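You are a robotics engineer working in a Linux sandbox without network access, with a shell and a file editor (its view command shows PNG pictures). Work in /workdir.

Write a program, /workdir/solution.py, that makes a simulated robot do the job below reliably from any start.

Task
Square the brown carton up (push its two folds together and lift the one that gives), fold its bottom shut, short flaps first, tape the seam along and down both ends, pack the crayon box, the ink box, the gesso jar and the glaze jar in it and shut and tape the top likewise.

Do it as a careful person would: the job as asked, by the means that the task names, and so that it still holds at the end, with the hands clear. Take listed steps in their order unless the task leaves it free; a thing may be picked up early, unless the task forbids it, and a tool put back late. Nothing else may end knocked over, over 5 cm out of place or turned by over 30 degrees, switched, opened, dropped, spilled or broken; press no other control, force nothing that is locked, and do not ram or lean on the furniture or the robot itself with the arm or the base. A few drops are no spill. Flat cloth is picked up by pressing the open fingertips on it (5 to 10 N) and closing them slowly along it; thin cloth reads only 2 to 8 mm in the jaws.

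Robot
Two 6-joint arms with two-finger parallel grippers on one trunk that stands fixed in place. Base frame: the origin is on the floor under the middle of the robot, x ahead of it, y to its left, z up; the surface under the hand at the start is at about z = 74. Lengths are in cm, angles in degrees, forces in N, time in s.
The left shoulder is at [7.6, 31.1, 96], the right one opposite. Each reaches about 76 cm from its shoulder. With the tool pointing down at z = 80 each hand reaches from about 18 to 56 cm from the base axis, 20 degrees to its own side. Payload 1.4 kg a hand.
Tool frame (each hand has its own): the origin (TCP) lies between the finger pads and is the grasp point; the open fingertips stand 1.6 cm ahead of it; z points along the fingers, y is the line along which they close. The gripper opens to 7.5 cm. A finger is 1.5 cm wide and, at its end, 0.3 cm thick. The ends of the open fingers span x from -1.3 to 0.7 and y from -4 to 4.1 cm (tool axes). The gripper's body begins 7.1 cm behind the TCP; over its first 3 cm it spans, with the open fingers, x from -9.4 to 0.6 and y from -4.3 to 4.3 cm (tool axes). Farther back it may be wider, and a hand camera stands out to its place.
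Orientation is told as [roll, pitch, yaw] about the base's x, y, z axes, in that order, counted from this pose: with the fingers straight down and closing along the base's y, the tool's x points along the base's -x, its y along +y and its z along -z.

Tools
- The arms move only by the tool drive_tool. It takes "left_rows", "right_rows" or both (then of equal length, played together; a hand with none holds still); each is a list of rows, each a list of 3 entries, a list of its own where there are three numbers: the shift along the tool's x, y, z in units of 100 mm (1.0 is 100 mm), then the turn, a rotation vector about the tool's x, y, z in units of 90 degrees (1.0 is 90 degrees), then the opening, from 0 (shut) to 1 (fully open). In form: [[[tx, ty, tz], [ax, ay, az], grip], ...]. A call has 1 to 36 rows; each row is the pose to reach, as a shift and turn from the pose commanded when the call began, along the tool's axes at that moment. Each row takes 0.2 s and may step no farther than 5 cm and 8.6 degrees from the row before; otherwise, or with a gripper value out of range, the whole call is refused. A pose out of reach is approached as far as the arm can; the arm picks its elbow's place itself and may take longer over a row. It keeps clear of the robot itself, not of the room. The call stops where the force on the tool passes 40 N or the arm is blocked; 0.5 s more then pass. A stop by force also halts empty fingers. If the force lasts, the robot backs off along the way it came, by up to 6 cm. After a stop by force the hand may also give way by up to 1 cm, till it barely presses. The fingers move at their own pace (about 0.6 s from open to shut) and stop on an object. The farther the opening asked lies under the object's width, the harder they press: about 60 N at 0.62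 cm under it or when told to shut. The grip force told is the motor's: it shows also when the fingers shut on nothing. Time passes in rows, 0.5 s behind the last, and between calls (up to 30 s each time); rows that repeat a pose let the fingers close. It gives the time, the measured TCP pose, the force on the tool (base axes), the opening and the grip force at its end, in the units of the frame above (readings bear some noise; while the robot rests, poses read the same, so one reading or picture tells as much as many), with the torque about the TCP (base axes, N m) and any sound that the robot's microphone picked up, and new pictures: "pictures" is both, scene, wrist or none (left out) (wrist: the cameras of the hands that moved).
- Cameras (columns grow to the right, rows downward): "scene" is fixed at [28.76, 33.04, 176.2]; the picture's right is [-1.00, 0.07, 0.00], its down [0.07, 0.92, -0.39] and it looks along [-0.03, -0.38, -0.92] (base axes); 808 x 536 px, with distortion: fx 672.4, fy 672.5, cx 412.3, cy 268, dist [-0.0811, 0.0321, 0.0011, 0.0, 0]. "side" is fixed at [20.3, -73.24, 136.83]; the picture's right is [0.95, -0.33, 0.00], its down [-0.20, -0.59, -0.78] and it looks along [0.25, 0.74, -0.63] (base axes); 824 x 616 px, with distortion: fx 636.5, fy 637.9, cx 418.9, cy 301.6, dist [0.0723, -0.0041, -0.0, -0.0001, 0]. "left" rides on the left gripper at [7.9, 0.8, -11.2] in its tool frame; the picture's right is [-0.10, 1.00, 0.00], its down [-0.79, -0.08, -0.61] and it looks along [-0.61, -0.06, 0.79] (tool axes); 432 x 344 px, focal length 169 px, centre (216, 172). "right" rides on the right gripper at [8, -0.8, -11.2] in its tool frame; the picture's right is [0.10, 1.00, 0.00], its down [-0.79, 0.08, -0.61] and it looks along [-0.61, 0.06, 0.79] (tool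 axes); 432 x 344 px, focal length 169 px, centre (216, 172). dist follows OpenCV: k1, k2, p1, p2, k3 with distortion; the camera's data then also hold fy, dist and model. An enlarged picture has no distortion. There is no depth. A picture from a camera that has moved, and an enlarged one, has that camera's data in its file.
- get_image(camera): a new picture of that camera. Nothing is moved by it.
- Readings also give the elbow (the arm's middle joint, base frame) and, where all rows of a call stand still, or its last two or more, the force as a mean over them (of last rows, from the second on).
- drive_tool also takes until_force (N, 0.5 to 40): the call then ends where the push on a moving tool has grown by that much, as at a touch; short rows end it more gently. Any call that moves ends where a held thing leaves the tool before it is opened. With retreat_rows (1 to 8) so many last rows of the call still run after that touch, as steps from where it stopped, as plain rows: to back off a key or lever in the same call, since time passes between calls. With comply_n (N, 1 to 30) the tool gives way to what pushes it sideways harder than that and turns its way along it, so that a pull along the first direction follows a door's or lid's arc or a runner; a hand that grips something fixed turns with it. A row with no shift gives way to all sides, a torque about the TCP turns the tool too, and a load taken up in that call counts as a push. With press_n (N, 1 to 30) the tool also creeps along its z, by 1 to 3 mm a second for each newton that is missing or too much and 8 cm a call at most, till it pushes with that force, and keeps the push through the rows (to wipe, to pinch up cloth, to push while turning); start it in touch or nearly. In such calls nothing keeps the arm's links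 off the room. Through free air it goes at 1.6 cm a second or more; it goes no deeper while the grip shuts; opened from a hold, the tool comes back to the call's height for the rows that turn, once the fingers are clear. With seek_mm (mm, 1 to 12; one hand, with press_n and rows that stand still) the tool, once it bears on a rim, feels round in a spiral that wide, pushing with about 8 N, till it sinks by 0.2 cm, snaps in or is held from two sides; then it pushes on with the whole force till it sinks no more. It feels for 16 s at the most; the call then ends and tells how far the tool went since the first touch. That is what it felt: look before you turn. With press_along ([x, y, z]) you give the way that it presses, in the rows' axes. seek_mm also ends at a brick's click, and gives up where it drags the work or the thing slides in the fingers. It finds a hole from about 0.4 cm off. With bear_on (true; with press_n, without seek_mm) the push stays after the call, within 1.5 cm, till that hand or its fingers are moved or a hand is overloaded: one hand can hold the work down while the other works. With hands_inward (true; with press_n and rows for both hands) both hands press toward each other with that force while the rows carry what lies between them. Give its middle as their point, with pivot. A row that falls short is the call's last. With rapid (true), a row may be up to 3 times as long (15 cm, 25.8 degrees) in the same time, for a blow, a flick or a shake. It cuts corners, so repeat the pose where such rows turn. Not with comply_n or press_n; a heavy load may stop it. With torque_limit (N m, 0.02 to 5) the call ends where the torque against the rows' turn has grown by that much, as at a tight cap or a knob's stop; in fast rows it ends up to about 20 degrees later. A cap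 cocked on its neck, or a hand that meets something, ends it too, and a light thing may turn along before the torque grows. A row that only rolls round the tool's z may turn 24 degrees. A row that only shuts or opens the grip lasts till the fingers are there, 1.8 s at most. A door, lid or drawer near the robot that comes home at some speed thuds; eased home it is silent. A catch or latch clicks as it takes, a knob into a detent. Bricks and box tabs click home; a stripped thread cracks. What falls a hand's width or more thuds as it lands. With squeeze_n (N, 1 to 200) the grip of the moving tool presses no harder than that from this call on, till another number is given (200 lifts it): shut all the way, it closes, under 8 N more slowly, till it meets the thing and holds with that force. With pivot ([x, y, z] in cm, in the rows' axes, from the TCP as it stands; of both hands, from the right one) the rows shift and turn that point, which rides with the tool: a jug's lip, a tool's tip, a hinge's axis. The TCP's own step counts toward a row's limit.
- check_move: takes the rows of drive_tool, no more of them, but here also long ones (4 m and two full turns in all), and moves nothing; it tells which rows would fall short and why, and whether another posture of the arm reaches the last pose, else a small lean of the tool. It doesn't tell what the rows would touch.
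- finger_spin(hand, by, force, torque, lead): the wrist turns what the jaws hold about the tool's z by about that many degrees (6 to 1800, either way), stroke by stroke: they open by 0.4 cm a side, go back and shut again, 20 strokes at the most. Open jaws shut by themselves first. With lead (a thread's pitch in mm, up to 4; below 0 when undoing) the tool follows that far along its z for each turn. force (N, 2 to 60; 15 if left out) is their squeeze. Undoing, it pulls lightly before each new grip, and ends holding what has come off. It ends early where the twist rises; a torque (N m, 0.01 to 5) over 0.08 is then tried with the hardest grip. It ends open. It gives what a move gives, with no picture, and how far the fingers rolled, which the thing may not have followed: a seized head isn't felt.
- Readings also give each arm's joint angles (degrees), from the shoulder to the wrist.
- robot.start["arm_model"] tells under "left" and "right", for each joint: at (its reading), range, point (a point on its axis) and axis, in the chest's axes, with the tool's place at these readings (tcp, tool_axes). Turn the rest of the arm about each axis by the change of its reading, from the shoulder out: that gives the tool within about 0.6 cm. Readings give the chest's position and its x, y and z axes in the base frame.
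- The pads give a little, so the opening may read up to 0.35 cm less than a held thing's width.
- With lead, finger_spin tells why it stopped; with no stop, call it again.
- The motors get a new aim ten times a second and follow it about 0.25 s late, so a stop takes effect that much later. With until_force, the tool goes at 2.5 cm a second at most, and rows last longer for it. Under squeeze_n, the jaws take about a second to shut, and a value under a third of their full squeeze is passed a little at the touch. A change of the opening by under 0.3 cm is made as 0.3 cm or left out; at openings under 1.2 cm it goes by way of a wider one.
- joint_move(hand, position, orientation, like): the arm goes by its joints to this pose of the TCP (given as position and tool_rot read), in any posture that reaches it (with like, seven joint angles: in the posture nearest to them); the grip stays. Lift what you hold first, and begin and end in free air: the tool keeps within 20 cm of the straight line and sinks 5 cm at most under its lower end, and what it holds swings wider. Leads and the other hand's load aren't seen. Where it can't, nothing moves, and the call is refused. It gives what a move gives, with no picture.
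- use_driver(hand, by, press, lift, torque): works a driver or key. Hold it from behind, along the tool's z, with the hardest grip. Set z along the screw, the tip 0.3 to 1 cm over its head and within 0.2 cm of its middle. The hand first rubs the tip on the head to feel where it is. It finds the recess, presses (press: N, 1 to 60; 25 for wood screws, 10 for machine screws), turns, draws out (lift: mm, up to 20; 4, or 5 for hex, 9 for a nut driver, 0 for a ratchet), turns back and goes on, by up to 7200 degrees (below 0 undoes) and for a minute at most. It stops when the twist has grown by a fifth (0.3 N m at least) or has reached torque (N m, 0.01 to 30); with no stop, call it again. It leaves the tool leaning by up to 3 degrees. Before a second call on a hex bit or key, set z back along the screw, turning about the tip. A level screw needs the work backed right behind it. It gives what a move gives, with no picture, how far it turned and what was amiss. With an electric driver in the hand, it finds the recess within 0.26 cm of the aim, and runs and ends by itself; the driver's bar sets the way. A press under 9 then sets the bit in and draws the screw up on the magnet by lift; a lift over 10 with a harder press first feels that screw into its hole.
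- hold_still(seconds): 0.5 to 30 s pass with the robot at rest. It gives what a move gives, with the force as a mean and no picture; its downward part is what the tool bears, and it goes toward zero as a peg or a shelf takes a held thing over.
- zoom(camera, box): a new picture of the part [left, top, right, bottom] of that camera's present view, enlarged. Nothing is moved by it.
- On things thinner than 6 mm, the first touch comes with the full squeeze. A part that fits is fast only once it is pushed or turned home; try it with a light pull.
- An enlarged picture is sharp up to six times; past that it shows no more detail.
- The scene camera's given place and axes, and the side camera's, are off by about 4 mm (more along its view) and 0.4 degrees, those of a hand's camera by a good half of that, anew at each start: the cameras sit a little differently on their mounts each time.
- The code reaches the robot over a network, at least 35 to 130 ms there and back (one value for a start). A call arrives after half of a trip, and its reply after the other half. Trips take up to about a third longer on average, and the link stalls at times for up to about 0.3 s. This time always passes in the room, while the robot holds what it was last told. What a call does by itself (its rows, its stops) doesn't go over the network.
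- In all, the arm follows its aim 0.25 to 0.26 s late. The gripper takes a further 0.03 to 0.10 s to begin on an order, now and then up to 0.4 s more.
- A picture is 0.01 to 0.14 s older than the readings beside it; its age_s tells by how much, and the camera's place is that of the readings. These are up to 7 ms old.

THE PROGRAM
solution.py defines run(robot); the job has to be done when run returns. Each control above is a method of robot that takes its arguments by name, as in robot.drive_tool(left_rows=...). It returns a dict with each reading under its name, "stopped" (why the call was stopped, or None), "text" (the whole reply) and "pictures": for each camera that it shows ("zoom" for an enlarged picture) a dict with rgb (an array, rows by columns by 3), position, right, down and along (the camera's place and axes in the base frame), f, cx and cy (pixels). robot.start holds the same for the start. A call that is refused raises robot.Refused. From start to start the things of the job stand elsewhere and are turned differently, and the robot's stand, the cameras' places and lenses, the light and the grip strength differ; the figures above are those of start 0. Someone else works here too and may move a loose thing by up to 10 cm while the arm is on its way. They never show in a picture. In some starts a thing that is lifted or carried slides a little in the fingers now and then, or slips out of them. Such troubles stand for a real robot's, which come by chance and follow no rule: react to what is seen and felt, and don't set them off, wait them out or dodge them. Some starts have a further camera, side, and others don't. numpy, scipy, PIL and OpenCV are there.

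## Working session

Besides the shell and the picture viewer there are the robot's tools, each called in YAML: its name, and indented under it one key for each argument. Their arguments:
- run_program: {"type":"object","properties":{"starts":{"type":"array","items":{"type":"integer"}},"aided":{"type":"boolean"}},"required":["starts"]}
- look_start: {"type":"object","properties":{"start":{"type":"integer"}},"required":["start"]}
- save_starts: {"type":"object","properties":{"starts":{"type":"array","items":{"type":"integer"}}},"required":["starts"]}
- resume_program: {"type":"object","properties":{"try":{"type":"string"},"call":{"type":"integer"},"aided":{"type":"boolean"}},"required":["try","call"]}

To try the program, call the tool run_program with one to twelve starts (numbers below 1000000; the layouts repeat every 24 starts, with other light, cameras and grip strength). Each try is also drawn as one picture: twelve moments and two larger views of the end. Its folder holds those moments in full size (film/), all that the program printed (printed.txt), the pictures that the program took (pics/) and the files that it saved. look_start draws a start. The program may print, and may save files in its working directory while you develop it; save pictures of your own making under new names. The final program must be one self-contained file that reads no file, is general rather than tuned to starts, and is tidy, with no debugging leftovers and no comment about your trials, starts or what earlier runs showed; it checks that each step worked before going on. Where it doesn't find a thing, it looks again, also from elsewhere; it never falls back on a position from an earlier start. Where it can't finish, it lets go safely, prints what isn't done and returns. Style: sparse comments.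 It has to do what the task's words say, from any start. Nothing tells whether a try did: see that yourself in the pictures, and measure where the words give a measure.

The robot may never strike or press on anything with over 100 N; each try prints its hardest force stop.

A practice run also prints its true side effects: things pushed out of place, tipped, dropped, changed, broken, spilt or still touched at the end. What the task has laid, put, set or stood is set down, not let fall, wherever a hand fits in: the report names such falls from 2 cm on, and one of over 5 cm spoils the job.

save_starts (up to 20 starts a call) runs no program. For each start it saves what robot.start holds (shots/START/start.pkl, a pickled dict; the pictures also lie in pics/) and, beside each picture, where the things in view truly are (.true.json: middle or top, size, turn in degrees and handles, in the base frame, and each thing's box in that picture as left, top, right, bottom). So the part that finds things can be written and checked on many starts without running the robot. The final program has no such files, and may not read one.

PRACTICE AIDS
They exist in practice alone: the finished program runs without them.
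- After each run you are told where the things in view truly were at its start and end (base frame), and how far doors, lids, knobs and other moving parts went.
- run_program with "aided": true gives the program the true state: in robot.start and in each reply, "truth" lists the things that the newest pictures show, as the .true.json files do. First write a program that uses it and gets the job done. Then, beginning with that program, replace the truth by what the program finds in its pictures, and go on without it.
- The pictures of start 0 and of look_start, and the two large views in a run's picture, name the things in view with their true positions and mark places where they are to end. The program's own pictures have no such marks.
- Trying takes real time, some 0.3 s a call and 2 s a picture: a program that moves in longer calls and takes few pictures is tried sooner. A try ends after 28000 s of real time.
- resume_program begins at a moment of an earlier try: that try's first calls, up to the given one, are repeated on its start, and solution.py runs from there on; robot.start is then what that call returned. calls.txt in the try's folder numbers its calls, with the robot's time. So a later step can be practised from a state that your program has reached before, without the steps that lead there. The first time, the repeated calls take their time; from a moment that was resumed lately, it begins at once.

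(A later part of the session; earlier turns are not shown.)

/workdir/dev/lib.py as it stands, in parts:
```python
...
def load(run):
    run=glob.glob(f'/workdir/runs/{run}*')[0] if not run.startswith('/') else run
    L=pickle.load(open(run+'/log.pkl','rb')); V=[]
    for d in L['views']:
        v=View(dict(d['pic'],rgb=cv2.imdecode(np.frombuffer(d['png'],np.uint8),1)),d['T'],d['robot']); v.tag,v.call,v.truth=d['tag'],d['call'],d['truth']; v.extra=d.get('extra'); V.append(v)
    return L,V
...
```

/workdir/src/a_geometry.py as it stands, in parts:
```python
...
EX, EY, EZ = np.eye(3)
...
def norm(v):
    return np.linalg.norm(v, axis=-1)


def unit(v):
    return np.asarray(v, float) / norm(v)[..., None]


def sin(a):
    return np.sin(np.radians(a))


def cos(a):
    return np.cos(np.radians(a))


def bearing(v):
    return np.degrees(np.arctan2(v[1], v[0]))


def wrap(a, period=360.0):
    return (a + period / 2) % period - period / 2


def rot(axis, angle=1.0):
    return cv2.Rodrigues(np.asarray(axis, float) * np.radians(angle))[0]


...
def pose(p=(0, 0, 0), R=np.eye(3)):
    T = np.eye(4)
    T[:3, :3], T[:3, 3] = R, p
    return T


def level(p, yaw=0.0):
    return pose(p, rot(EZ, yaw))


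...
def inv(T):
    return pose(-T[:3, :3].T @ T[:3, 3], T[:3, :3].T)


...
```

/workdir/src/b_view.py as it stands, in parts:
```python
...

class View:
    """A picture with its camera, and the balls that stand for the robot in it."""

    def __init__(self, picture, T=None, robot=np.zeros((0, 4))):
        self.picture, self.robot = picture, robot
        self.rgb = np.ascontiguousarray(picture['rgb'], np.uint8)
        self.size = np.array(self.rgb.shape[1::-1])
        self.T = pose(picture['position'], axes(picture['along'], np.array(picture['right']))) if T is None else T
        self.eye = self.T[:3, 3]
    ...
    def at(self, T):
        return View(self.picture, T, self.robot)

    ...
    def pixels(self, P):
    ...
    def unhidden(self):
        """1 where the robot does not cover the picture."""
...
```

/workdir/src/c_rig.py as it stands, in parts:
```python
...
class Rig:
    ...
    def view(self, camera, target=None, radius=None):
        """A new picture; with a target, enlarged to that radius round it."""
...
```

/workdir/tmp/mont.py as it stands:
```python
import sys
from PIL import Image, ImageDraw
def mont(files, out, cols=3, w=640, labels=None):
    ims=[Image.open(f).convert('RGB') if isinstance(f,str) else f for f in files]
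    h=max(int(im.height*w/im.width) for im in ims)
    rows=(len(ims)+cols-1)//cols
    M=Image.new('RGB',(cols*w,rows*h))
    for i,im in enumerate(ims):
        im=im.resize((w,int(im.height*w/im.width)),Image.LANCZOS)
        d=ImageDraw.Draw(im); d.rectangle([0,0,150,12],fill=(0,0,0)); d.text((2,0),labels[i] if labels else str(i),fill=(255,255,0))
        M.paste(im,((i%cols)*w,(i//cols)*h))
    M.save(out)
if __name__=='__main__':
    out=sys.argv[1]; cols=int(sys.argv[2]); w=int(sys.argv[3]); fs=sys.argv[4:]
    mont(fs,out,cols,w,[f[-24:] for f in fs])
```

View /workdir/tmp/m.png

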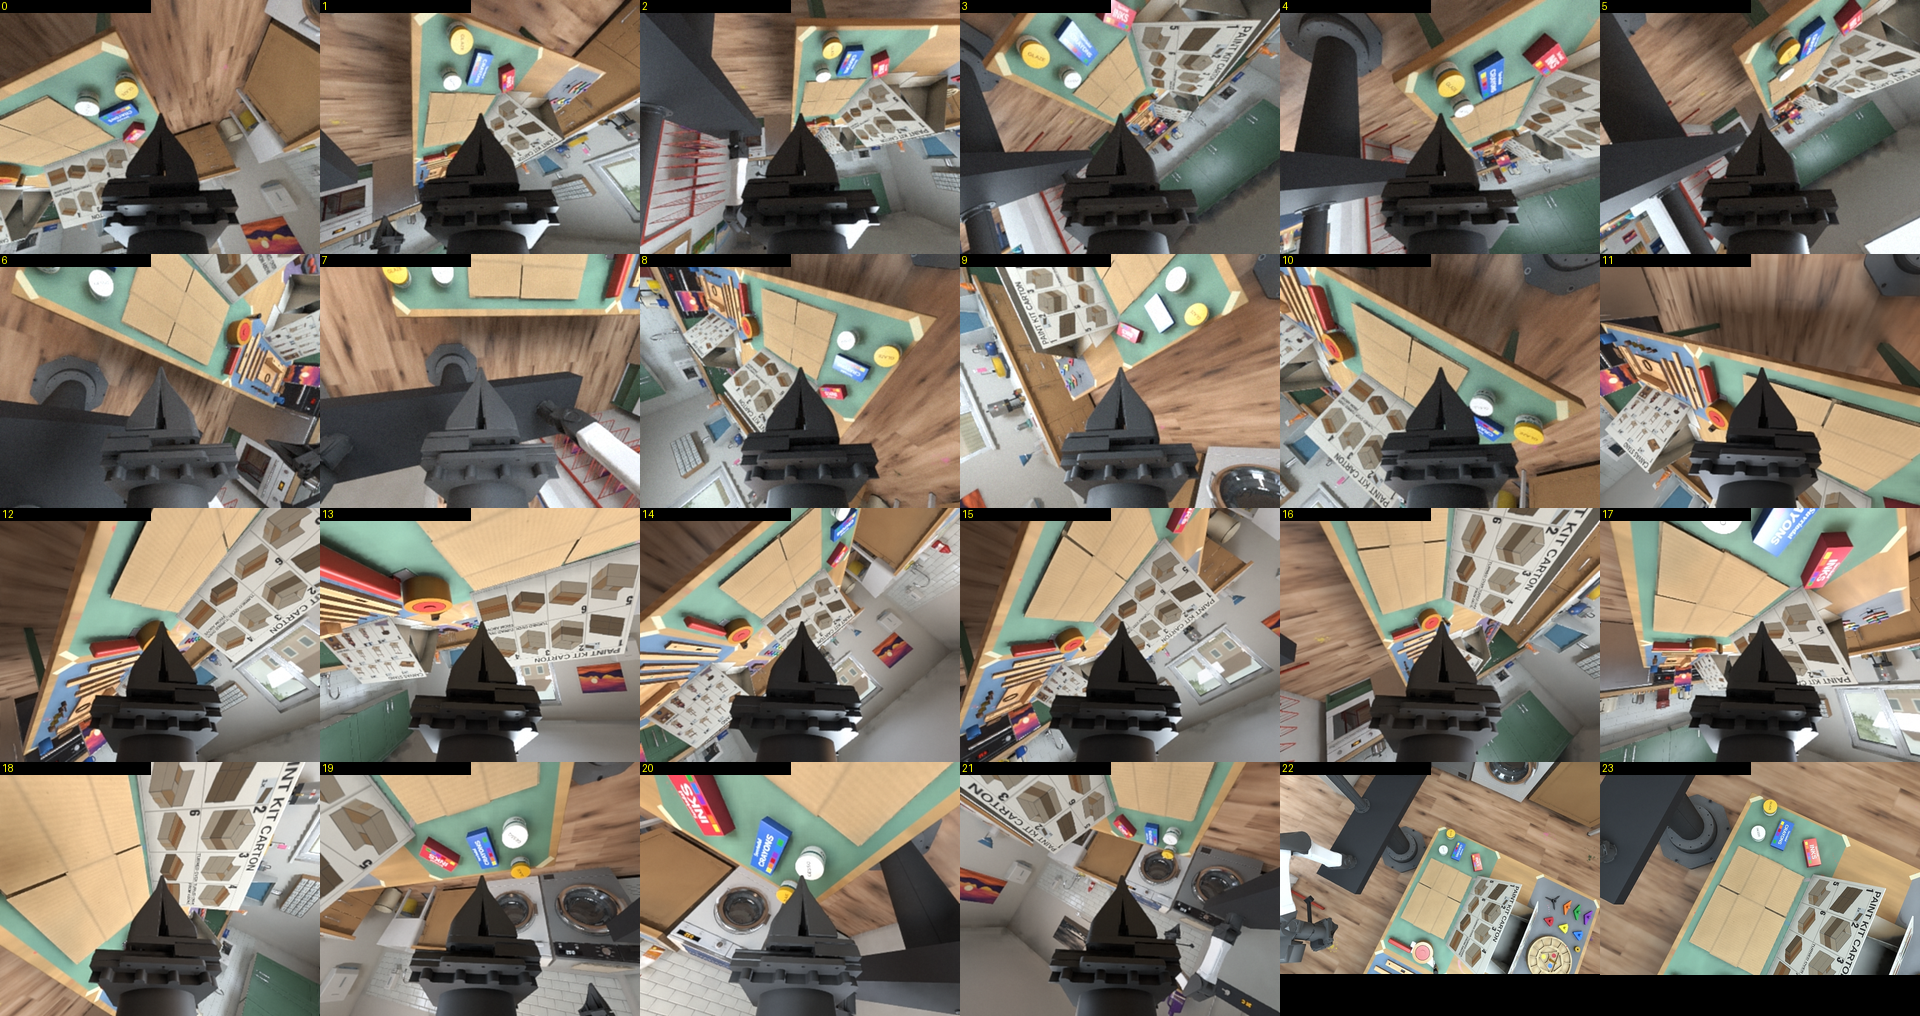

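```bash
cd /workdir && python3 - <<'EOF'
s=open('src/b_view.py').read()
s=s.replace('''class View:''','''# Ranges of hue (degrees), saturation and value.
COLOURS = {'card': ((24, 46), (60, 190), (25, 300)), 'mat': ((105, 180), (25, 140), (40, 300)),
           'blue': ((198, 268), (30, 300), (20, 300)), 'red': ((-40, 14), (45, 300), (25, 300)),
           'yellow': ((38, 64), (120, 300), (90, 300)), 'white': ((-99, 400), (-99, 32), (195, 300)),
           'tape': ((20, 44), (110, 300), (20, 300)), 'dark': ((-99, 400), (-99, 300), (-99, 105))}


class View:''')
s=s.rstrip('\n')+'''

    def colour(self, name):
        """From -1 to 1: how well each pixel has that colour; 0 where the robot is in the way."""
        if name not in self.cache:
            hsv = cv2.cvtColor(cv2.GaussianBlur(self.rgb, (0, 0), 1.0), cv2.COLOR_RGB2HSV).astype(np.float32)
            hsv[..., 0] = (2 * hsv[..., 0] + 60) % 360 - 60
            low, high = np.array(COLOURS[name], np.float32).T
            depth = np.minimum(hsv - low, high - hsv) / np.float32([4, 12, 12])
            self.cache[name] = np.clip(depth.min(2), -1, 1) * self.unhidden()
        return self.cache[name]

    def edges(self, blur):
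        """Edges as the cosine and sine of twice their direction, spread by `blur` pixels."""
        if 'edges' not in self.cache:
            smooth = cv2.GaussianBlur(self.rgb.astype(np.float32), (0, 0), 1.1)
            dx, dy = cv2.Sobel(smooth, -1, 1, 0), cv2.Sobel(smooth, -1, 0, 1)
            channel = (dx ** 2 + dy ** 2).argmax(2)[..., None]
            dx, dy = (np.take_along_axis(d, channel, 2)[..., 0] for d in (dx, dy))
            strength, angle = cv2.cartToPolar(dx, dy)
            ridge = cv2.Canny(np.int16(4 * dx), np.int16(4 * dy), 20, 40, L2gradient=True) > 0
            weight = ridge * strength ** 2 / (strength ** 2 + 22 ** 2) / np.maximum(abs(np.cos(angle)), abs(np.sin(angle)))
            self.cache['edges'] = -np.dstack([np.cos(2 * angle), np.sin(2 * angle)]) * (weight * self.unhidden())[..., None]
        blur = max(1.0, round(2 * blur) / 2)
        if blur not in self.cache:
            spread = cv2.GaussianBlur(self.cache['edges'], (0, 0), blur) * (2.5 * blur)
            self.cache[blur] = (spread / (1 + norm(spread) ** 4)[..., None] ** 0.25).astype(np.float32)
        return self.cache[blur]

    def sample(self, layer, P):
        return cv2.remap(layer, self.pixels(P).astype(np.float32), None, cv2.INTER_LINEAR)


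class Solid:
    """A convex prism with points strewn along its edges and over its ends."""

    def __init__(self, outline, z0, z1, colour, step):
        A = np.array(outline, float)
        D = np.roll(A, -1, 0) - A
        out = unit(np.column_stack([D[:, 1], -D[:, 0], np.zeros(len(A))]))
        self.planes = np.vstack([np.column_stack([out, -(out[:, :2] * A).sum(1)]), [0, 0, 1, -z1], [0, 0, -1, z0]])
        lines = [(np.r_[a, z], np.r_[d, 0]) for a, d in zip(A, D) for z in (z0, z1)]
        if len(A) == 4:
            lines += [(np.r_[a, z0], (z1 - z0) * EZ) for a in A]
        edges = [(a + s * d, unit(d)) for a, d in lines for n in [round(norm(d) / step + 0.1)] for s in (np.arange(n) + 0.5) / n]
        self.edges, self.along = np.array(edges).transpose(1, 0, 2)
        low, high = A.min(0), A.max(0)
        counts = np.ceil((high - low) / (2 * step)).astype(int)
        grid = low + (high - low) * (np.array(list(np.ndindex(*counts))) + 0.5) / counts
        grid = grid[(grid @ self.planes[:-2, :2].T + self.planes[:-2, 3] < -0.1).all(1)]
        self.faces = np.array([np.r_[p, z] for p in grid for z in (z0, z1)] if colour else []).reshape(-1, 3)
        self.colour = colour


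def slab(low, high, colour, step):
    return Solid([low[:2], (high[0], low[1]), high[:2], (low[0], high[1])], low[2], high[2], colour, step)


def drum(middle, radius, z0, z1, colour, step):
    turns = np.linspace(0, 360, max(8, round(6 * radius / step)), endpoint=False)
    return Solid(np.array(middle) + radius * np.column_stack([cos(turns), sin(turns)]), z0, z1, colour, step)


class Shape:
    """Placed solids, to be compared with pictures."""

    def __init__(self, parts, screens=()):
        self.edges = np.vstack([at(T, solid.edges) for solid, T in parts])
        self.along = np.vstack([solid.along @ T[:3, :3].T for solid, T in parts])
        self.faces = np.vstack([at(T, solid.faces) for solid, T in parts])
        self.colours = np.array([solid.colour for solid, _ in parts for _ in solid.faces])
        planes = [solid.planes @ inv(T) for solid, T in [*parts, *screens]]
        self.planes, self.firsts = np.vstack(planes), np.cumsum([0] + [len(p) for p in planes[:-1]])
        self.middle = self.edges.mean(0)

    def visible(self, P, eye):
        outside = self.planes[:, :3] @ P.T + self.planes[:, 3:] + 0.04
        rate = self.planes[:, :3] @ (eye - P).T
        reach = -outside / np.where(rate == 0, 1e-9, rate)
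        enter = np.maximum.reduceat(np.where(rate < 0, reach, 0), self.firsts)
        leave = np.minimum.reduceat(np.where(rate >= 0, reach, 1), self.firsts)
        return (np.maximum(enter, 0) >= np.minimum(leave, 1)).all(0)

    def compare(self, view, blur, shifts=np.zeros((1, 3))):
        """For each shift: the match of edges, that of colours, and the share of the shape that is in sight."""
        edge, colour, sight = np.zeros((3, len(shifts)))
        seen = self.visible(self.edges, view.eye)
        if seen.any():
            P, scale = self.edges[seen], view.scale(self.middle)
            run = (view.pixels(P + 0.01 * self.along[seen]) - view.pixels(P)) / (0.01 * scale)
            angle, weight = 2 * np.arctan2(run[:, 1], run[:, 0]), np.minimum(1, 1.5 * norm(run)) / len(self.edges)
            found = view.sample(view.edges(blur * scale), P + shifts[:, None])
            edge = found[..., 0] @ (np.cos(angle) * weight) + found[..., 1] @ (np.sin(angle) * weight)
            sight = view.sample(view.unhidden(), P + shifts[:, None]) @ weight
        seen = self.visible(self.faces, view.eye)
        for name in set(self.colours[seen]):
            P = self.faces[seen & (self.colours == name)]
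            colour = colour + view.sample(view.colour(name), P + shifts[:, None]).sum(1) / len(self.faces)
        return np.array([edge, colour, sight])

    def score(self, views, blur, shifts=np.zeros((1, 3))):
        return sum([1, 0.5, -0.15] @ self.compare(view, blur, shifts) * min(1, view.scale(self.middle) / 7) for view in views)

    def quality(self, views):
        """The share of the edges in sight that is found, likewise of the colour, and how much is in sight."""
        edge, colour, sight = sum(self.compare(view, 0.15)[:, 0] for view in views)
        return edge / max(sight, 1e-3), colour / max(sight, 1e-3), sight


def sweep(build, guess, views, reach, turn, turn_step):
    """The best place (x, y, yaw, ...) on a grid round the guess."""
    line = np.arange(-round(reach / 0.7), round(reach / 0.7) + 1) * 0.7
    shifts = np.array([(x, y, 0) for x in line for y in line if x * x + y * y <= (reach + 0.5) ** 2])
    best = (-np.inf, None)
    for yaw in np.arange(-round(turn / turn_step), round(turn / turn_step) + 1) * turn_step:
        x = np.array(guess, float)
        x[2] += yaw
        scores = build(x).score(views, 0.5, shifts)
        x[:2] += shifts[scores.argmax(), :2]
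        best = max(best, (scores.max(), x), key=lambda entry: entry[0])
    return best[1]


def refine(build, guess, views, steps, blurs=(0.4, 0.2, 0.1)):
    """Climbs to the best match, one parameter at a time; a step of 0 leaves a parameter alone."""
    x = np.array(guess, float)
    for blur in blurs:
        best = build(x).score(views, blur)[0]
        for size in (blur, blur / 2):
            for _ in range(5):
                before = best
                for move in np.diag(np.array(steps, float) * size)[np.flatnonzero(steps)]:
                    for trial in (x + move, x - move):
                        score = build(trial).score(views, blur)[0]
                        if score > best:
                            best, x = score, trial
                            break
                if best == before:
                    break
    return x


def colour_plan(views, name, z):
    """How far the views agree on a colour at height z, on a grid of 1 cm. Also gives the grid's points."""
    X, Y = np.mgrid[15:95, -80:50]
    P = np.dstack([X, Y, np.full(X.shape, z)])
    steep = [np.clip(-unit(P - view.eye)[..., 2], 0, 1) ** 2 for view in views]
    votes = sum(view.sample(view.colour(name), P) * w for view, w in zip(views, steep))
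    voters = sum(view.sample(view.unhidden(), P) * w for view, w in zip(views, steep))
    return (votes + voters) / 2 / (voters + 0.1), P[..., :2]


'''
open('src/b_view.py','w').write(s)
EOF
cat > src/e_things.py <<'EOF'
# ---------------------------------------------------------------- the things

LENGTH, WIDTH, HEIGHT, FLAP, BOARD = 22.0, 16.0, 10.1, 8.0, 0.35
WALLS = ('far', 'right', 'near', 'left')
WALL_SOLID = {size: slab((0, -HEIGHT / 2, 0), (size, HEIGHT / 2, BOARD), 'card', 1.0) for size in (LENGTH, WIDTH)}
FLAP_SOLID = {size: slab((0.3, 0, 0), (size - 0.3, FLAP, BOARD), 'card', 1.0) for size in (LENGTH, WIDTH)}


def carton_parts(T, corner, upper, lower):
    """The carton about its middle, y along it and z up through it; `corner` is 90 when it is square.

    `upper` and `lower` tell how far the flaps of the four walls are folded in.
    """
    across = np.array([-sin(corner), cos(corner), 0]) * WIDTH
    sides = [-LENGTH * EY, across, LENGTH * EY, -across]
    start, parts = (LENGTH * EY - across) / 2, []
    for side, size, up, down in zip(sides, (LENGTH, WIDTH) * 2, upper, lower):
        wall = T @ pose(start, np.column_stack([unit(side), -EZ, np.cross(EZ, unit(side))]))
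        hinge = HEIGHT / 2 - (BOARD if size == WIDTH else 0)
        parts += [(WALL_SOLID[size], wall), (FLAP_SOLID[size], wall @ pose([0, hinge, 0], rot(EX, -down))),
                  (FLAP_SOLID[size], wall @ pose([size, -hinge, 0], rot(EZ, 180) @ rot(EX, -up)))]
        start = start + side
    return parts


ROLL, ROLLER = np.array([12.6, 2.6, 0.0]), np.array([23.4, -3.35, 0.2])
GUN_RISE = 2.9
GUN_SOLIDS = [slab((-6.4, -1.05, -1.75), (6.4, 1.05, 1.75), 'red', 0.7), drum(ROLL[:2], 5.35, -2.4, 2.4, 'tape', 0.7),
              drum(ROLL[:2], 3.7, -2.5, 2.5, 'red', 0.7), drum(ROLLER[:2], 1.2, -2.3, 2.6, 'dark', 0.5)]
GUN_BALLS = np.array([(x, 0, 0, 2.0) for x in (-4.8, -2, 1, 4, 7)] + [(12.6 + 3 * cos(a), 2.6 + 3 * sin(a), 0, 2.9) for a in range(0, 360, 52)]
                     + [(19, y, z, 1.6) for y in (-1.5, 1) for z in (-1.6, 1.3)] + [(23, -2.9, z, 1.5) for z in (-1.6, 1.3)] + [(22, -0.8, -1.8, 1.1)])
KIT = {'crayon box': ((10.5, 5.0, 2.4), 'blue'), 'ink box': ((9.5, 4.5, 3.6), 'red'),
       'gesso jar': ((5.0, 5.0, 4.0), 'white'), 'glaze jar': ((5.0, 5.0, 4.0), 'yellow')}


def kit_solid(name):
    size, colour = KIT[name]
    half = np.array(size) / 2
    return drum((0, 0), half[0], -half[2], half[2], colour, 0.5) if 'jar' in name else slab(-half, half, colour, 0.5)


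EOF
cat >> dev/lib.py <<'EOF'
def overlay(v,shapes,margin=25,crop=True,colour=(255,0,255)):
    im=Image.fromarray(v.rgb); U=[v.pixels(s.edges[s.visible(s.edges,v.eye)]) for s in shapes]; A=np.vstack(U)
    lo=np.maximum(A.min(0)-margin,0) if crop else np.zeros(2); hi=np.minimum(A.max(0)+margin,v.size) if crop else v.size
    if (hi-lo).min()<8: lo,hi=np.zeros(2),v.size
    m=(lo+hi)/2; h=max((hi-lo)[0]/4,(hi-lo)[1]/3); lo=np.round(m-[2*h,1.5*h]); hi=np.round(m+[2*h,1.5*h])
    k=640/(hi-lo)[0]; im=im.crop((*lo,*hi)).resize((640,480),Image.BICUBIC); d=ImageDraw.Draw(im)
    for u in A: c=(u+0.5-lo)*k; d.ellipse([*(c-1.1),*(c+1.1)],fill=colour)
    return im
EOF
cat > tmp/v2.py <<'EOF'
exec(open('/workdir/dev/lib.py').read())
def lying(x):
    a=x[4]; K=level([x[0],x[1],x[3]+BOARD+WIDTH/2*sin(a)],x[2])@pose(R=rot(EY,90))
    return Shape(carton_parts(K,a,[0]*4,[0]*4))
ims=[]
for k in sys.argv[1:]:
    L,V=load(f'043_start{k}'); T=V[-1].truth; t0=time.time()
    mat,P=colour_plan(V,'mat',74)
    hull=cv2.convexHull(np.argwhere(ndimage.binary_opening(mat>0.6))[:,::-1].astype(np.int32)); on=cv2.fillConvexPoly(np.zeros(mat.shape,np.uint8),hull,1)
    def best(shape,n):
        return sorted(V,key=lambda v:-shape.compare(v,0.4)[2,0]*min(v.scale(shape.middle),9)*-unit(shape.middle-v.eye)[2])[:n]
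    def seed(name,z,size,mask=1):
        m=ndimage.uniform_filter(colour_plan(V,name,z)[0]*mask,size); return P.reshape(-1,2)[m.argmax()]
    x=np.r_[seed('card',75,(24,34),on),0,74,2]; vs=best(lying(x),5)
    x=sweep(lying,x,vs[:3],6,30,3); x=refine(lying,x,vs,[1,1,3,1,0]); w=T['left wall']; p=np.array(w['pivot'][:2]); u=unit(np.array(w['centre'][:2])-p)
    print(k,'carton',x[:2]-(p-3*u),'yaw %.1f z %.2f'%(x[2]-(bearing(u)-90),x[3]),np.array(lying(x).quality(vs)),'%.1fs'%(time.time()-t0)); z=x[3]
    ims.append(overlay(V[-1],[lying(x)]))
    for n,(size,col) in KIT.items():
        s=kit_solid(n); b=lambda x:Shape([(s,level([x[0],x[1],x[3]+size[2]/2],x[2]))]); t0=time.time()
        x=np.r_[seed(col,z+size[2],4,ndimage.binary_dilation(on,iterations=3)),0,z]; vs=best(b(x),5)
        x=sweep(b,x,vs,4,0 if 'jar' in n else 90,10); x=refine(b,x,vs,[1,1,0 if 'jar' in n else 10,1])
        print('  ',n,x[:2]-T[n]['centre'][:2],'yaw %.1f z %.2f'%(wrap(x[2]-T[n]['yaw'],180),x[3]),np.array(b(x).quality(vs)),'%.1fs'%(time.time()-t0))
    b=lambda x:Shape([(s,level([x[0],x[1],x[3]+GUN_RISE],x[2])@pose(-ROLL)) for s in GUN_SOLIDS]); t0=time.time()
    x=np.r_[seed('red',z+5.4,6,P[...,1]<-25),0,z]; vs=best(b(x),5); x=sweep(b,x,vs[:3],3,180,5); x=refine(b,x,vs,[1,1,4,1])
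    g=T.get('red tape gun'); G=level([x[0],x[1],0],x[2])@pose(-ROLL)
    print('   gun',g and (G[:2,3]-g['handles'][0][:2],round(x[2]-g['yaw'],1)),'z %.2f'%x[3],np.array(b(x).quality(vs)),'%.1fs'%(time.time()-t0))
    ims.append(overlay(vs[0],[b(x)]))
mont(ims,'/workdir/tmp/m.png',3,640)
EOF
python3 tmp/v2.py 24 26 32
```

```text
24 carton [-1.03 -0.15] yaw -0.0 z 74.15 [0.42 0.69 1.66] 4.4s
   crayon box [-1.   -0.05] yaw -0.5 z 73.75 [0.73 0.21 3.47] 0.8s
   ink box [  1.8 -60.6] yaw -47.0 z 74.80 [0.22 0.22 3.47] 0.8s
   gesso jar [-1.  -0.1] yaw -77.0 z 73.95 [0.66 0.64 3.73] 0.5s
   glaze jar [-1.05 -0.1 ] yaw 85.0 z 73.95 [0.64 0.57 3.8 ] 0.5s
   gun (array([-0.52,  0.02]), np.float64(-0.6)) z 73.60 [0.61 0.5  2.97] 1.8s
26 carton [-0.47  0.05] yaw 0.8 z 74.20 [0.44 0.6  1.78] 4.7s
   crayon box [-0.65 -0.1 ] yaw 0.0 z 73.65 [0.72 0.5  3.54] 0.8s
   ink box [-20.05 -59.75] yaw -47.5 z 74.10 [0.25 0.59 3.41] 0.8s
   gesso jar [-0.6 -0.1] yaw 53.0 z 73.80 [0.64 0.65 3.77] 0.5s
   glaze jar [-0.65 -0.15] yaw 89.0 z 73.60 [0.66 0.32 3.73] 0.6s
   gun (array([ 0.08, -0.04]), np.float64(0.4)) z 73.40 [0.64 0.48 3.25] 1.9s
32 carton [-0.7 -0.1] yaw -0.5 z 73.95 [0.41 0.65 1.73] 5.0s
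   crayon box [-0.55  0.05] yaw -0.5 z 73.75 [0.65 0.44 3.62] 0.8s
   ink box [-17.3 -58.8] yaw 36.0 z 73.75 [0.18 0.44 3.49] 0.8s
   gesso jar [-0.55  0.  ] yaw 52.0 z 73.90 [0.69 0.66 3.67] 0.5s
   glaze jar [-0.5   0.05] yaw 74.0 z 73.80 [ 0.65 -0.04  3.77] 0.5s
   gun (array([-0.17,  0.09]), np.float64(-0.4)) z 73.45 [0.59 0.37 3.  ] 1.9s
```

View /workdir/tmp/m.png

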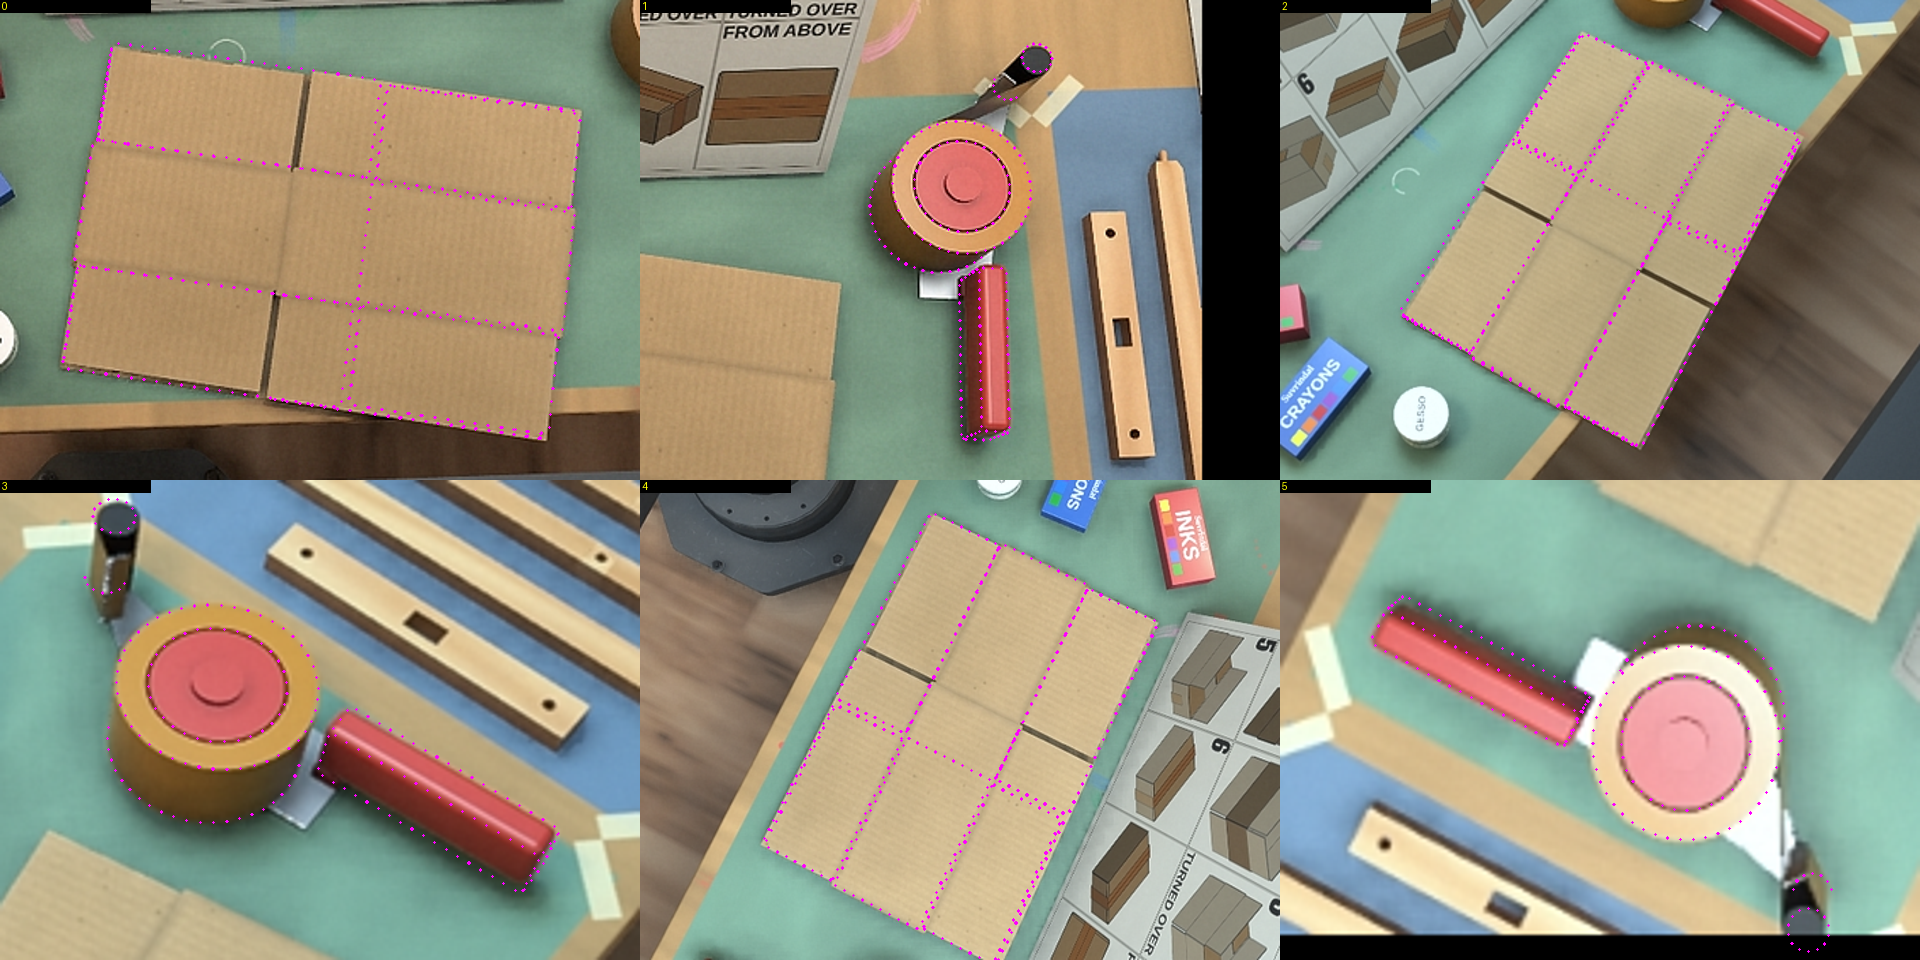

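```bash
cd /workdir && sed -i 's/across = np.array(\[-sin(corner), cos(corner), 0\]) \* WIDTH/across = np.array([-sin(corner), -cos(corner), 0]) * WIDTH/' src/e_things.py && cat > tmp/v3.py <<'EOF'
exec(open('/workdir/dev/lib.py').read())
D=[]
def lying(x):
    a=x[4]; K=level([x[0],x[1],x[3]+BOARD+WIDTH/2*sin(a)],x[2])@pose(R=rot(EY,90))
    return Shape(carton_parts(K,a,[0]*4,[0]*4))
for k in (24,25,26,27,29,30,33,34):
    L,V=load(f'043_start{k}'); T=V[-1].truth
    best=lambda shape,n:sorted(V,key=lambda v:-shape.compare(v,0.4)[2,0]*min(v.scale(shape.middle),9)*-unit(shape.middle-v.eye)[2])[:n]
    zs=[]
    for n,(size,col) in KIT.items():
        s=kit_solid(n); b=lambda x:Shape([(s,level([x[0],x[1],x[3]+size[2]/2],x[2]))])
        x=np.r_[T[n]['centre'][:2],T[n]['yaw'],74]; vs=best(b(x),7); x=sweep(b,x,vs,2,0,10); x=refine(b,x,vs,[1,1,0 if 'jar' in n else 10,1]); zs.append(x[3])
    w=T['left wall']; p=np.array(w['pivot'][:2]); u=unit(np.array(w['centre'][:2])-p)
    x=np.r_[p-3*u,bearing(u)-90,74,2]; vs=best(lying(x),6); x=sweep(lying,x,vs,2,0,3); x=refine(lying,x,vs,[1,1,3,1,0]); zc=x[3]
    g=T['red tape gun']; b=lambda x:Shape([(s,level([x[0],x[1],x[3]+GUN_RISE],x[2])) for s in GUN_SOLIDS])
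    x=np.r_[g['handles'][0][:2],g['yaw'],74]; vs=best(b(x),7); x=sweep(b,x,vs,2,0,5); x=refine(b,x,vs,[1,1,4,1]); print(k,np.array(zs),zc,x[3])
    x[3]=np.median(zs); D.append([x,vs])
def parts(p):
    return [slab((-p[0],-p[1],p[2]),(p[0],p[1],p[3]),'red',0.7),drum(p[4:6],p[6],p[7],p[8],'tape',0.7),drum(p[4:6],p[9],p[7],p[10],'red',0.7),drum(p[11:13],p[13],p[14],p[15],'dark',0.5)]
p=np.array([6.4,1.05,-1.75,1.75,12.6,2.6,5.35,-2.6,2.2,3.7,2.3,23.4,-3.35,1.2,-2.5,2.4])
def total(p,blur):
    S=parts(p); return sum(Shape([(s,level([x[0],x[1],x[3]+GUN_RISE],x[2])) for s in S]).score(vs,blur)[0] for x,vs in D)
for it in range(3):
    S=parts(p)
    for d in D: d[0]=refine(lambda x:Shape([(s,level([x[0],x[1],x[3]+GUN_RISE],x[2])) for s in S]),d[0],d[1],[1,1,4,0],(0.2,0.1))
    for i in range(len(p)):
        ds=np.array([-.3,-.2,-.1,0,.1,.2,.3])/(1+it/2); p[i]+=ds[np.argmax([total(p+np.eye(len(p))[i]*d,0.1) for d in ds])]
    print(p,total(p,0.1))
EOF
python3 tmp/v3.py
```

```text
24 [73.75 73.7  74.   73.95] 74.0 73.5
25 [73.8 73.7 73.9 73.8] 74.1 73.75
26 [73.5 73.5 73.7 73.6] 73.75 73.5
27 [73.75 73.75 73.85 73.75] 74.0 73.75
29 [73.95 74.   73.95 73.9 ] 73.95 73.8
30 [73.85 73.7  73.9  73.85] 74.2 73.79999999999998
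33 [73.85 73.75 73.95 73.85] 73.75 73.50000000000001
34 [73.8  73.65 73.8  73.8 ] 74.0 73.9
[ 6.3   0.95 -1.45  1.65 12.6   2.6   5.35 -2.6   2.2   3.7   2.4  23.1  -3.15  0.9  -2.8   2.1 ] 17.38362177747682
[ 6.37  0.95 -1.32  1.58 12.6   2.6   5.35 -2.6   2.33  3.77  2.4  23.03 -3.15  0.7  -3.    2.03] 18.449855586382427
[ 6.37  0.95 -1.32  1.58 12.6   2.6   5.35 -2.55  2.33  3.77  2.4  22.98 -3.15  0.7  -3.15  2.13] 18.589049478709025
```

```bash
cd /workdir && for r in 021 035; do sed -n '/^def main/,/^def run/p' runs/${r}_start15/solution.py | cut -c1-260; done; cut -c1-175 runs/021_start15/printed.txt | tail -22; cut -c1-100 runs/019_start15/printed.txt | tail -16; python3 - <<'EOF'
exec(open('/workdir/dev/lib.py').read())
for k in range(24,36):
    L,V=load(f'043_start{k}'); T=V[-1].truth
    if k==24: print([ (n,t.get('centre'),t.get('size'),t.get('foot_top_z')) for n,t in T.items() if 'carton' not in n and 'flap' not in n and 'wall' not in n])
    print(k,T.get('leaflet'))
EOF
```

```text
def main(b):
    b.pic('scene'); b.pic('side')
    K=t_carton(b)
    tip_over(b,K,[41,-8],[0,-4.2],[-13.1,13.1],(62,-5),F=7)
    W=t_stand(b); print(W[:3,3])
    def P(a,r=6.3,off=0.35,F=0):
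        out={}
        for h,sg in SIGN.items():
            c,s=np.cos(np.radians(a)),np.sin(np.radians(a))
            p=[1,sg*(11-r*s+off*c),-0.35+r*c+off*s]
            T=W@tool([0,0,0],0,30,-sg*np.interp(a,[0,135],[30,15]))
            out[h]=b.chain[h].pushing(moved(T,at(W,p)-at(T,[0.6*s,0,1.6])),F*W[:3,:3]@[0,-sg*c,-s])
        return out
    both(b,P(0,off=3)); b.show(); 
    a0=0
    for a1 in (30,0,60,0,90,30,135,60):
        up=a1>a0
        both(b,*[P(a,F=up*min(3,a*0.04)) for a in np.linspace(a0,a1,int(abs(a1-a0)/10)+1)],cm=1.5,pictures='scene' if a1 in(90,135) else 'none'); b.show(f'{a1}'); b.folds(); a0=a1
        if a1==135: b.pic('side')
    both(b,{h:moved(b.cmd[h],[-8,sg*10,6]) for h,sg in SIGN.items()},pictures='scene'); b.pic('side'); b.folds()


def run(robot):
def main(b):
    b.pic('scene')
    W=t_stand(b); W1=level([43,-12,92.15],25)
    b.grip['left']=0.4
    b.move('left',moved(b.cmd['left'],[0,2,0]),flap_pinch(W,-1,38,7)); b.move('left',flap_pinch(W,-1,38),cm=1.5); b.jaws('left',0,2,squeeze_n=40)
    b.move('right',moved(b.cmd['right'],[-3,-6,16]),cm=2)
    b.move('left',*[flap_pinch(blend(W,W1,s),-1,38) for s in np.linspace(0,1,8)],cm=1.5); b.jaws('left',0.3,2); b.move('left',flap_pinch(W1,-1,38,6),pictures='scene')
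    W=t_stand(b); yaw=np.degrees(np.arctan2(W[1,0],W[0,0])); print(W[:3,3],yaw); b.folds()
    def hold(y,z,F=0,pitch=55):
        T=W@tool([0,0,0],-90,pitch); lead=[0.6,0,1.6]
        return b.chain['left'].pushing(moved(T,at(W,[0,y,z])-at(T,lead)),[0,0,-F],lead)
    b.grip['left']=1
    b.move('left',moved(b.cmd['left'],[0,3,7])); b.go('left',hold(5,8)); b.move('left',hold(5,3,4),hold(5,0.4,18),cm=1); b.show('held',['left']); b.folds()
    def G(y,z,lean=0,F=(0,0,0),x=-0.3): return gun_cmd(b,at(W,[x,y,z]),90+yaw,lean,W[:3,:3]@F)
    def rep(tag):
        G=inv(W)@b.tcp('right')@inv(H2); r=at(G,ROLLER); c=b.truth['brown carton']
        print(b.base+len(b.log)-1,tag,r,'lean %.0f'%np.degrees(np.arctan2(-G[1,0],-G[2,0])),'F',b.force('right')@W[:3,:3],b.now.get('heard',''),c['centre'],c['yaw'],c['tilt'])
        return 'snap' in str(b.now.get('heard',''))
    b.play(right=b.swing('right',G(-20,0),cm=2,deg=4))
    b.move('right',G(-15,-5),cm=1.5); rep('near')
    b.move('right',G(-11,-5),cm=0.5); rep('touch')
    b.move('right',G(-11,2.3),G(-9.5,2.3),G(-9.5,1.5,0,[0,0,-5]),cm=0.6); rep('over')
    b.move('right',G(-3,1.5,0,[0,0.5,-5]),cm=0.8,pictures='scene'); rep('mid'); b.zoom('left',[120,60,330,230])
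    T=b.tcp('left'); b.move('left',moved(T,[0,0,1]),moved(T,[-2,6,5]),cm=1.5)
    b.go('left',tool([25,55,100],20,20))
    b.move('right',G(4,1.5,30,[0,0.5,-5]),G(9.5,1.5,55,[0,0.5,-4]),cm=0.8,deg=3); rep('top')
    b.now_side=b.pic('side')
    def zm(cam='side'):
        u=View(b.now_side).pixels(at(W,[0,11,-2])); b.zoom(cam,[u[0]-100,u[1]-80,u[0]+100,u[1]+80])
    for y,z in ((11,1.4),(12.2,0.8),(12.3,-0.5),(12.1,-2),(11.9,-3.5),(11.7,-5)):
        b.move('right',G(y,z,55),cm=0.4); s=rep((y,z))
        if s: break
    zm()
    for y,z,l in ((12.2,-6,50),(12.7,-7,45),(13.2,-7.5,38),(13.5,-8,30),(14,-8,20)):
        if s: break
        b.move('right',G(y,z,l),cm=0.4,deg=2); s=rep((y,z,l))
    b.move('right',G(17,z,l),G(17,6,20),G(-10,8,0),G(-25,8,0),cm=2,deg=5); zm()
    zoom_at(b,'scene',at(W,[0,0,0]),14)


def run(robot):
35 [42.4  -7.95 87.1 ] z [-0. -0. -1.] y [-0.02  1.    0.  ] [ 1.6 -0.4  0.2] [ 1.  -0.3  0.2]
36 [42.4  -7.95 87.1 ] z [-0. -0. -1.] y [-0.02  1.    0.  ] [ 0.5 -1.  -0.1] [-2.4  1.6 -1. ]
   walls   86    86    94   bot LRFB    0    -0     0     0   top    0    -0     1?    0? ([34.3, -7.6, 87.1], -89.0, 90, True)
[42.4  -7.95 92.15]
#37 t=69.8  | l [42.4  6.8 99.3] d[-0.03 -0.01  0.01] 0.3 F[1.4 0.4 0.4] w0.0 | r [ 43.  -22.8  99.2] d[-0.02 -0.01 -0.06] 0.2 F[1.5 0.6 0.9] w0.0
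#38 t=71.4 30 | l [42.8  1.7 98.7] d[ 0.03  1.   -0.12] 2.1 F[-2.2  6.7  1.1] w0.0 | r [ 43.3 -17.4  98.8] d[ 0.29 -0.82 -0.02] 2.1 F[-0.4 -3.2  1.5] w0.0
   walls   86    86    94   bot LRFB   23    22     0     0   top    0    -0    -0     0? ([34.5, -7.4, 87.1], -89.0, 90, True)
#39 t=73.0 0 | l [42.4  4.2 99.4] d[-0.07  0.05  0.05] 0.1 F[-1.6  1.  -1.8] w0.0 | r [ 42.9 -20.1  99.3] d[0.   0.   0.02] 0.2 F[ 0.1 -0.2  0.2] w0.0
   walls   86    86    94   bot LRFB    8     8     0     0   top    0    -0     0     0? ([34.4, -7.4, 87.1], -89.0, 90, True)
#40 t=74.9 60 | l [42.9 -1.  96.7] d[0.18 0.65 0.16] 1.3 F[-1.6  3.4  4.1] w0.0 | r [ 43.2 -14.8  96.7] d[ 0.31 -0.55  0.17] 1.6 F[ 0.  -3.9  3.2] w0.0
   walls   86    86    94   bot LRFB   58    56    -2    -2   top    0    -0     0?    2  ([34.6, -7.4, 87.1], -89.0, 90, True)
#41 t=76.9 0 | l [42.4  4.2 99.3] d[-0.05  0.02 -0.04] 0.4 F[ 1.7 -0.5  0.6] w0.0 | r [ 43.  -20.   99.3] d[ 0.05  0.04 -0.01] 0.4 F[-0.1  0.5 -1. ] w0.0
   walls   86    86    94   bot LRFB   27    26    -2    -2   top    0    -0     0     2? ([34.5, -7.4, 87.1], -88.0, 90, True)
#42 t=79.5 90 | l [42.9 -2.5 93.7] d[ 0.33 -0.24  0.57] 1.6 F[-0.2  0.4  3.5] w0.0 | r [ 43.2 -13.3  93.8] d[0.41 0.19 0.54] 1.8 F[ 0.2 -0.1  3.3] w0.0
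   walls   88    88    92   bot LRFB   92    88    -2    -2   top    0    -0    -0     2? ([34.8, -7.7, 87.1], -89.0, 90, True)
#43 t=81.5 30 | l [42.8  1.  98.8] d[-0.03  0.04  0.03] 0.3 F[ 1.3 -0.4  0. ] w0.0 | r [ 43.2 -16.7  98.7] d[ 0.06  0.1  -0.14] 0.2 F[ 0.1 -0.1 -0.9] w0.0
   walls   88    88    92   bot LRFB   46    44    -2    -2   top    0    -0     0     2? ([34.7, -7.7, 87.1], -89.0, 90, True)
#44 t=84.3 135 | l [42.2 -2.  90.4] d[-0.22 -1.84  1.92] 6.1 F[-4.5 -1.8 16.1] w0.0 | r [ 42.3 -14.   90. ] d[-0.36  1.42  1.3 ] 4.6 F[-5.7  2.  18.1] w0.0
   walls   88    88    92   bot LRFB  117   120   -28    -1   top    0     0   -20     2? ([37.7, -7.7, 86.7], -89.0, 89, True)
#46 t=86.5 60 | l [43.1 -1.6 96.7] d[ 0.11 -0.   -0.07] 0.3 F[ 0.1  0.5 -1.9] w0.0 | r [ 43.4 -14.2  96.7] d[ 0.12  0.04 -0.11] 0.4 F[-0.3  1.  -1. ] w0.0
   walls   88    88    92   bot LRFB   64    63   -12    -1   top    0     0    -8     2? ([38.6, -7.7, 87.1], -89.0, 90, True)
   walls   88    88    92   bot LRFB   62    63   -12    -1   top    0     0    -8     2? ([38.6, -7.7, 87.1], -89.0, 90, True)
8 10N | 2.0 [43.9, -2.9, 74.2] 0 -91.0 [ 0.3  6.7 -0.4] [-0.4 -6.6 -0.1] [44.17  7.23 74.81] [ 43.59
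9 10 | 9.6 [44.0, -2.9, 74.2] 0 -91.0 [0.9 9.6 0. ] [  0.1 -10.3  -0.5] [44.26  7.15 74.79] [ 43.53 
10 45 | 43.0 [44.1, -2.8, 74.2] 0 -91.0 [ 1.  4. -1.] [-0.6 -4.5  1.3] [44.    7.52 74.66] [ 43.68 -
11 shift | 46.8 [42.2, -13.2, 74.2] 0 -91.0 [-0.2  6.4 -0.7] [-0.8 -5.   5.3] [42.02 -2.93 74.8 ] [ 
12 75 | 76.1 [42.2, -13.1, 74.2] 0 -91.0 [0.2 4.  0.5] [-0.5 -3.   6.5] [41.94 -2.69 74.68] [ 41.88 
13 105 | 106.7 [42.2, -13.1, 74.3] 1 -91.0 [ 0.1  0.7 -2. ] [-0.3 -0.3  5.1] [41.92 -2.51 74.75] [ 4
14 away | 106.2 [42.1, -13.1, 74.2] 0 -91.0 [ 1.4 -1.  -0.6] [0.3 0.  4.8] [31.87 15.08 89.19] [ 41.
15 120 | 121.3 [42.1, -13.1, 74.2] 0 -91.0 [ 0.3 -1.3 -1.1] [-0.7  1.4  4.7] [31.84 15.09 89.22] [ 4
16 135 | 135.0 [42.1, -13.3, 74.2] 0 -91.0 [-0.3 -0.3  0.1] [-1.7 -1.7  6.1] [31.84 15.09 89.23] [ 4
17 150 | 135.0 [44.3, -8.8, 74.2] 0 -86.0 [-0.6 -0.4 -0.8] [-2.4 -5.5 17.6] [31.84 15.09 89.23] [ 43
18 135 | 119.9 [43.6, -8.5, 74.2] 0 -88.0 [ 1.   0.1 -0.2] [ 0.5 -0.1  0. ] [31.84 15.08 89.23] [ 41
19 120 | 102.2 [43.6, -8.3, 74.2] 0 -88.0 [ 0.2 -0.5  0.6] [ 0.6  0.3 -1.2] [31.85 15.08 89.24] [ 41
20 105 | 87.6 [43.6, -8.3, 74.2] 0 -88.0 [ 0.1 -0.2 -0.5] [ 0.   0.1 -1.2] [31.85 15.08 89.24] [ 41.
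21 90 | 87.5 [43.6, -8.3, 74.2] 0 -88.0 [ 0.6 -1.4  0.5] [ 0.1  0.4 -0.4] [31.84 15.08 89.24] [ 42.0
22 75 | 87.5 [43.6, -8.3, 74.2] 0 -88.0 [-0.6  0.1 -0.1] [-2.6  0.3 -0.2] [31.84 15.08 89.24] [ 42.0
23 free | 87.5 [43.6, -8.3, 74.2] 0 -88.0 [ 0.5 -0.5 -0.6] [ 0.4 -0.6 -0.4] [31.84 15.08 89.24] [ 40
[('crayon box', [38.8, 12.9, 75.2], [10.5, 5.0, 2.4], [74.0, 76.4]), ('inside', None, [20.8, 14.8], None), ('ink box', [49.2, 12.9, 75.8], [9.5, 4.5, 3.6], [74.0, 77.6]), ('gesso jar', [27.9, 9.6, 76.0], [5.0, 5.0, 4.0], [74.0, 78.0]), ('glaze jar', [28.5, 17.4, 76.0], [5.0, 5.0, 4.0], [74.0, 78.0]), ('leaflet', [64.1, -16.5, 87.3], [42.0, 19.3, 26.5], [74.0, 100.5]), ('red tape gun', [47.3, -46.8, 76.9], [30.7, 12.5, 5.8], [74.0, 79.8]), ('easel top rail', [40.0, -59.5, 74.7], [20.0, 2.8, 1.4], [74.0, 75.4]), ('easel mast', [40.4, -65.0, 74.6], [2.2, 1.2, 29.8], [74.0, 75.2]), ('easel upright', [40.5, -75.0, 74.7], [1.8, 1.4, 21.0], [74.0, 75.4]), ('ledge peg', [27.5, -83.5, 75.8], [1.5, 1.5, 3.7], [74.0, 77.7]), ('brass rail nut', [27.5, -89.0, 74.7], [2.7, 2.7, 1.5], [74.0, 75.5])]
24 {'name': 'leaflet', 'centre': [64.1, -16.5, 87.3], 'size': [42.0, 19.3, 26.5], 'yaw': -90.0, 'tilt': 0, 'foot_top_z': [74.0, 100.5], 'call': 47}
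25 {'name': 'leaflet', 'centre': [74.1, -16.5, 87.3], 'size': [42.0, 19.3, 26.5], 'yaw': -90.0, 'tilt': 0, 'foot_top_z': [74.0, 100.5], 'call': 43}
26 {'name': 'leaflet', 'centre': [78.7, -17.2, 87.3], 'size': [42.0, 19.3, 26.5], 'yaw': -91.0, 'tilt': 0, 'foot_top_z': [74.0, 100.5], 'call': 43}
27 {'name': 'leaflet', 'centre': [74.1, -11.5, 87.3], 'size': [42.0, 19.3, 26.5], 'yaw': -90.0, 'tilt': 0, 'foot_top_z': [74.0, 100.5], 'call': 47}
28 {'name': 'leaflet', 'centre': [79.1, -11.5, 87.3], 'size': [42.0, 19.3, 26.5], 'yaw': -90.0, 'tilt': 0, 'foot_top_z': [74.0, 100.5], 'call': 45}
29 {'name': 'leaflet', 'centre': [68.4, -16.4, 87.3], 'size': [42.0, 19.3, 26.5], 'yaw': -91.0, 'tilt': 0, 'foot_top_z': [74.0, 100.5], 'call': 47}
30 {'name': 'leaflet', 'centre': [74.1, -11.5, 87.3], 'size': [42.0, 19.3, 26.5], 'yaw': -90.0, 'tilt': 0, 'foot_top_z': [74.0, 100.5], 'call': 43}
31 {'name': 'leaflet', 'centre': [69.1, -21.5, 87.3], 'size': [42.0, 19.3, 26.5], 'yaw': -90.0, 'tilt': 0, 'foot_top_z': [74.0, 100.5], 'call': 47}
32 {'name': 'leaflet', 'centre': [79.1, -26.5, 87.3], 'size': [42.0, 19.3, 26.5], 'yaw': -90.0, 'tilt': 0, 'foot_top_z': [74.0, 100.5], 'call': 43}
33 {'name': 'leaflet', 'centre': [74.1, -11.5, 87.3], 'size': [42.0, 19.3, 26.5], 'yaw': -90.0, 'tilt': 0, 'foot_top_z': [74.0, 100.5], 'call': 47}
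34 {'name': 'leaflet', 'centre': [74.1, -11.5, 87.3], 'size': [42.0, 19.3, 26.5], 'yaw': -90.0, 'tilt': 0, 'foot_top_z': [74.0, 100.5], 'call': 47}
35 {'name': 'leaflet', 'centre': [74.1, -21.5, 87.3], 'size': [42.0, 19.3, 26.5], 'yaw': -90.0, 'tilt': 0, 'foot_top_z': [74.0, 100.5], 'call': 47}
```

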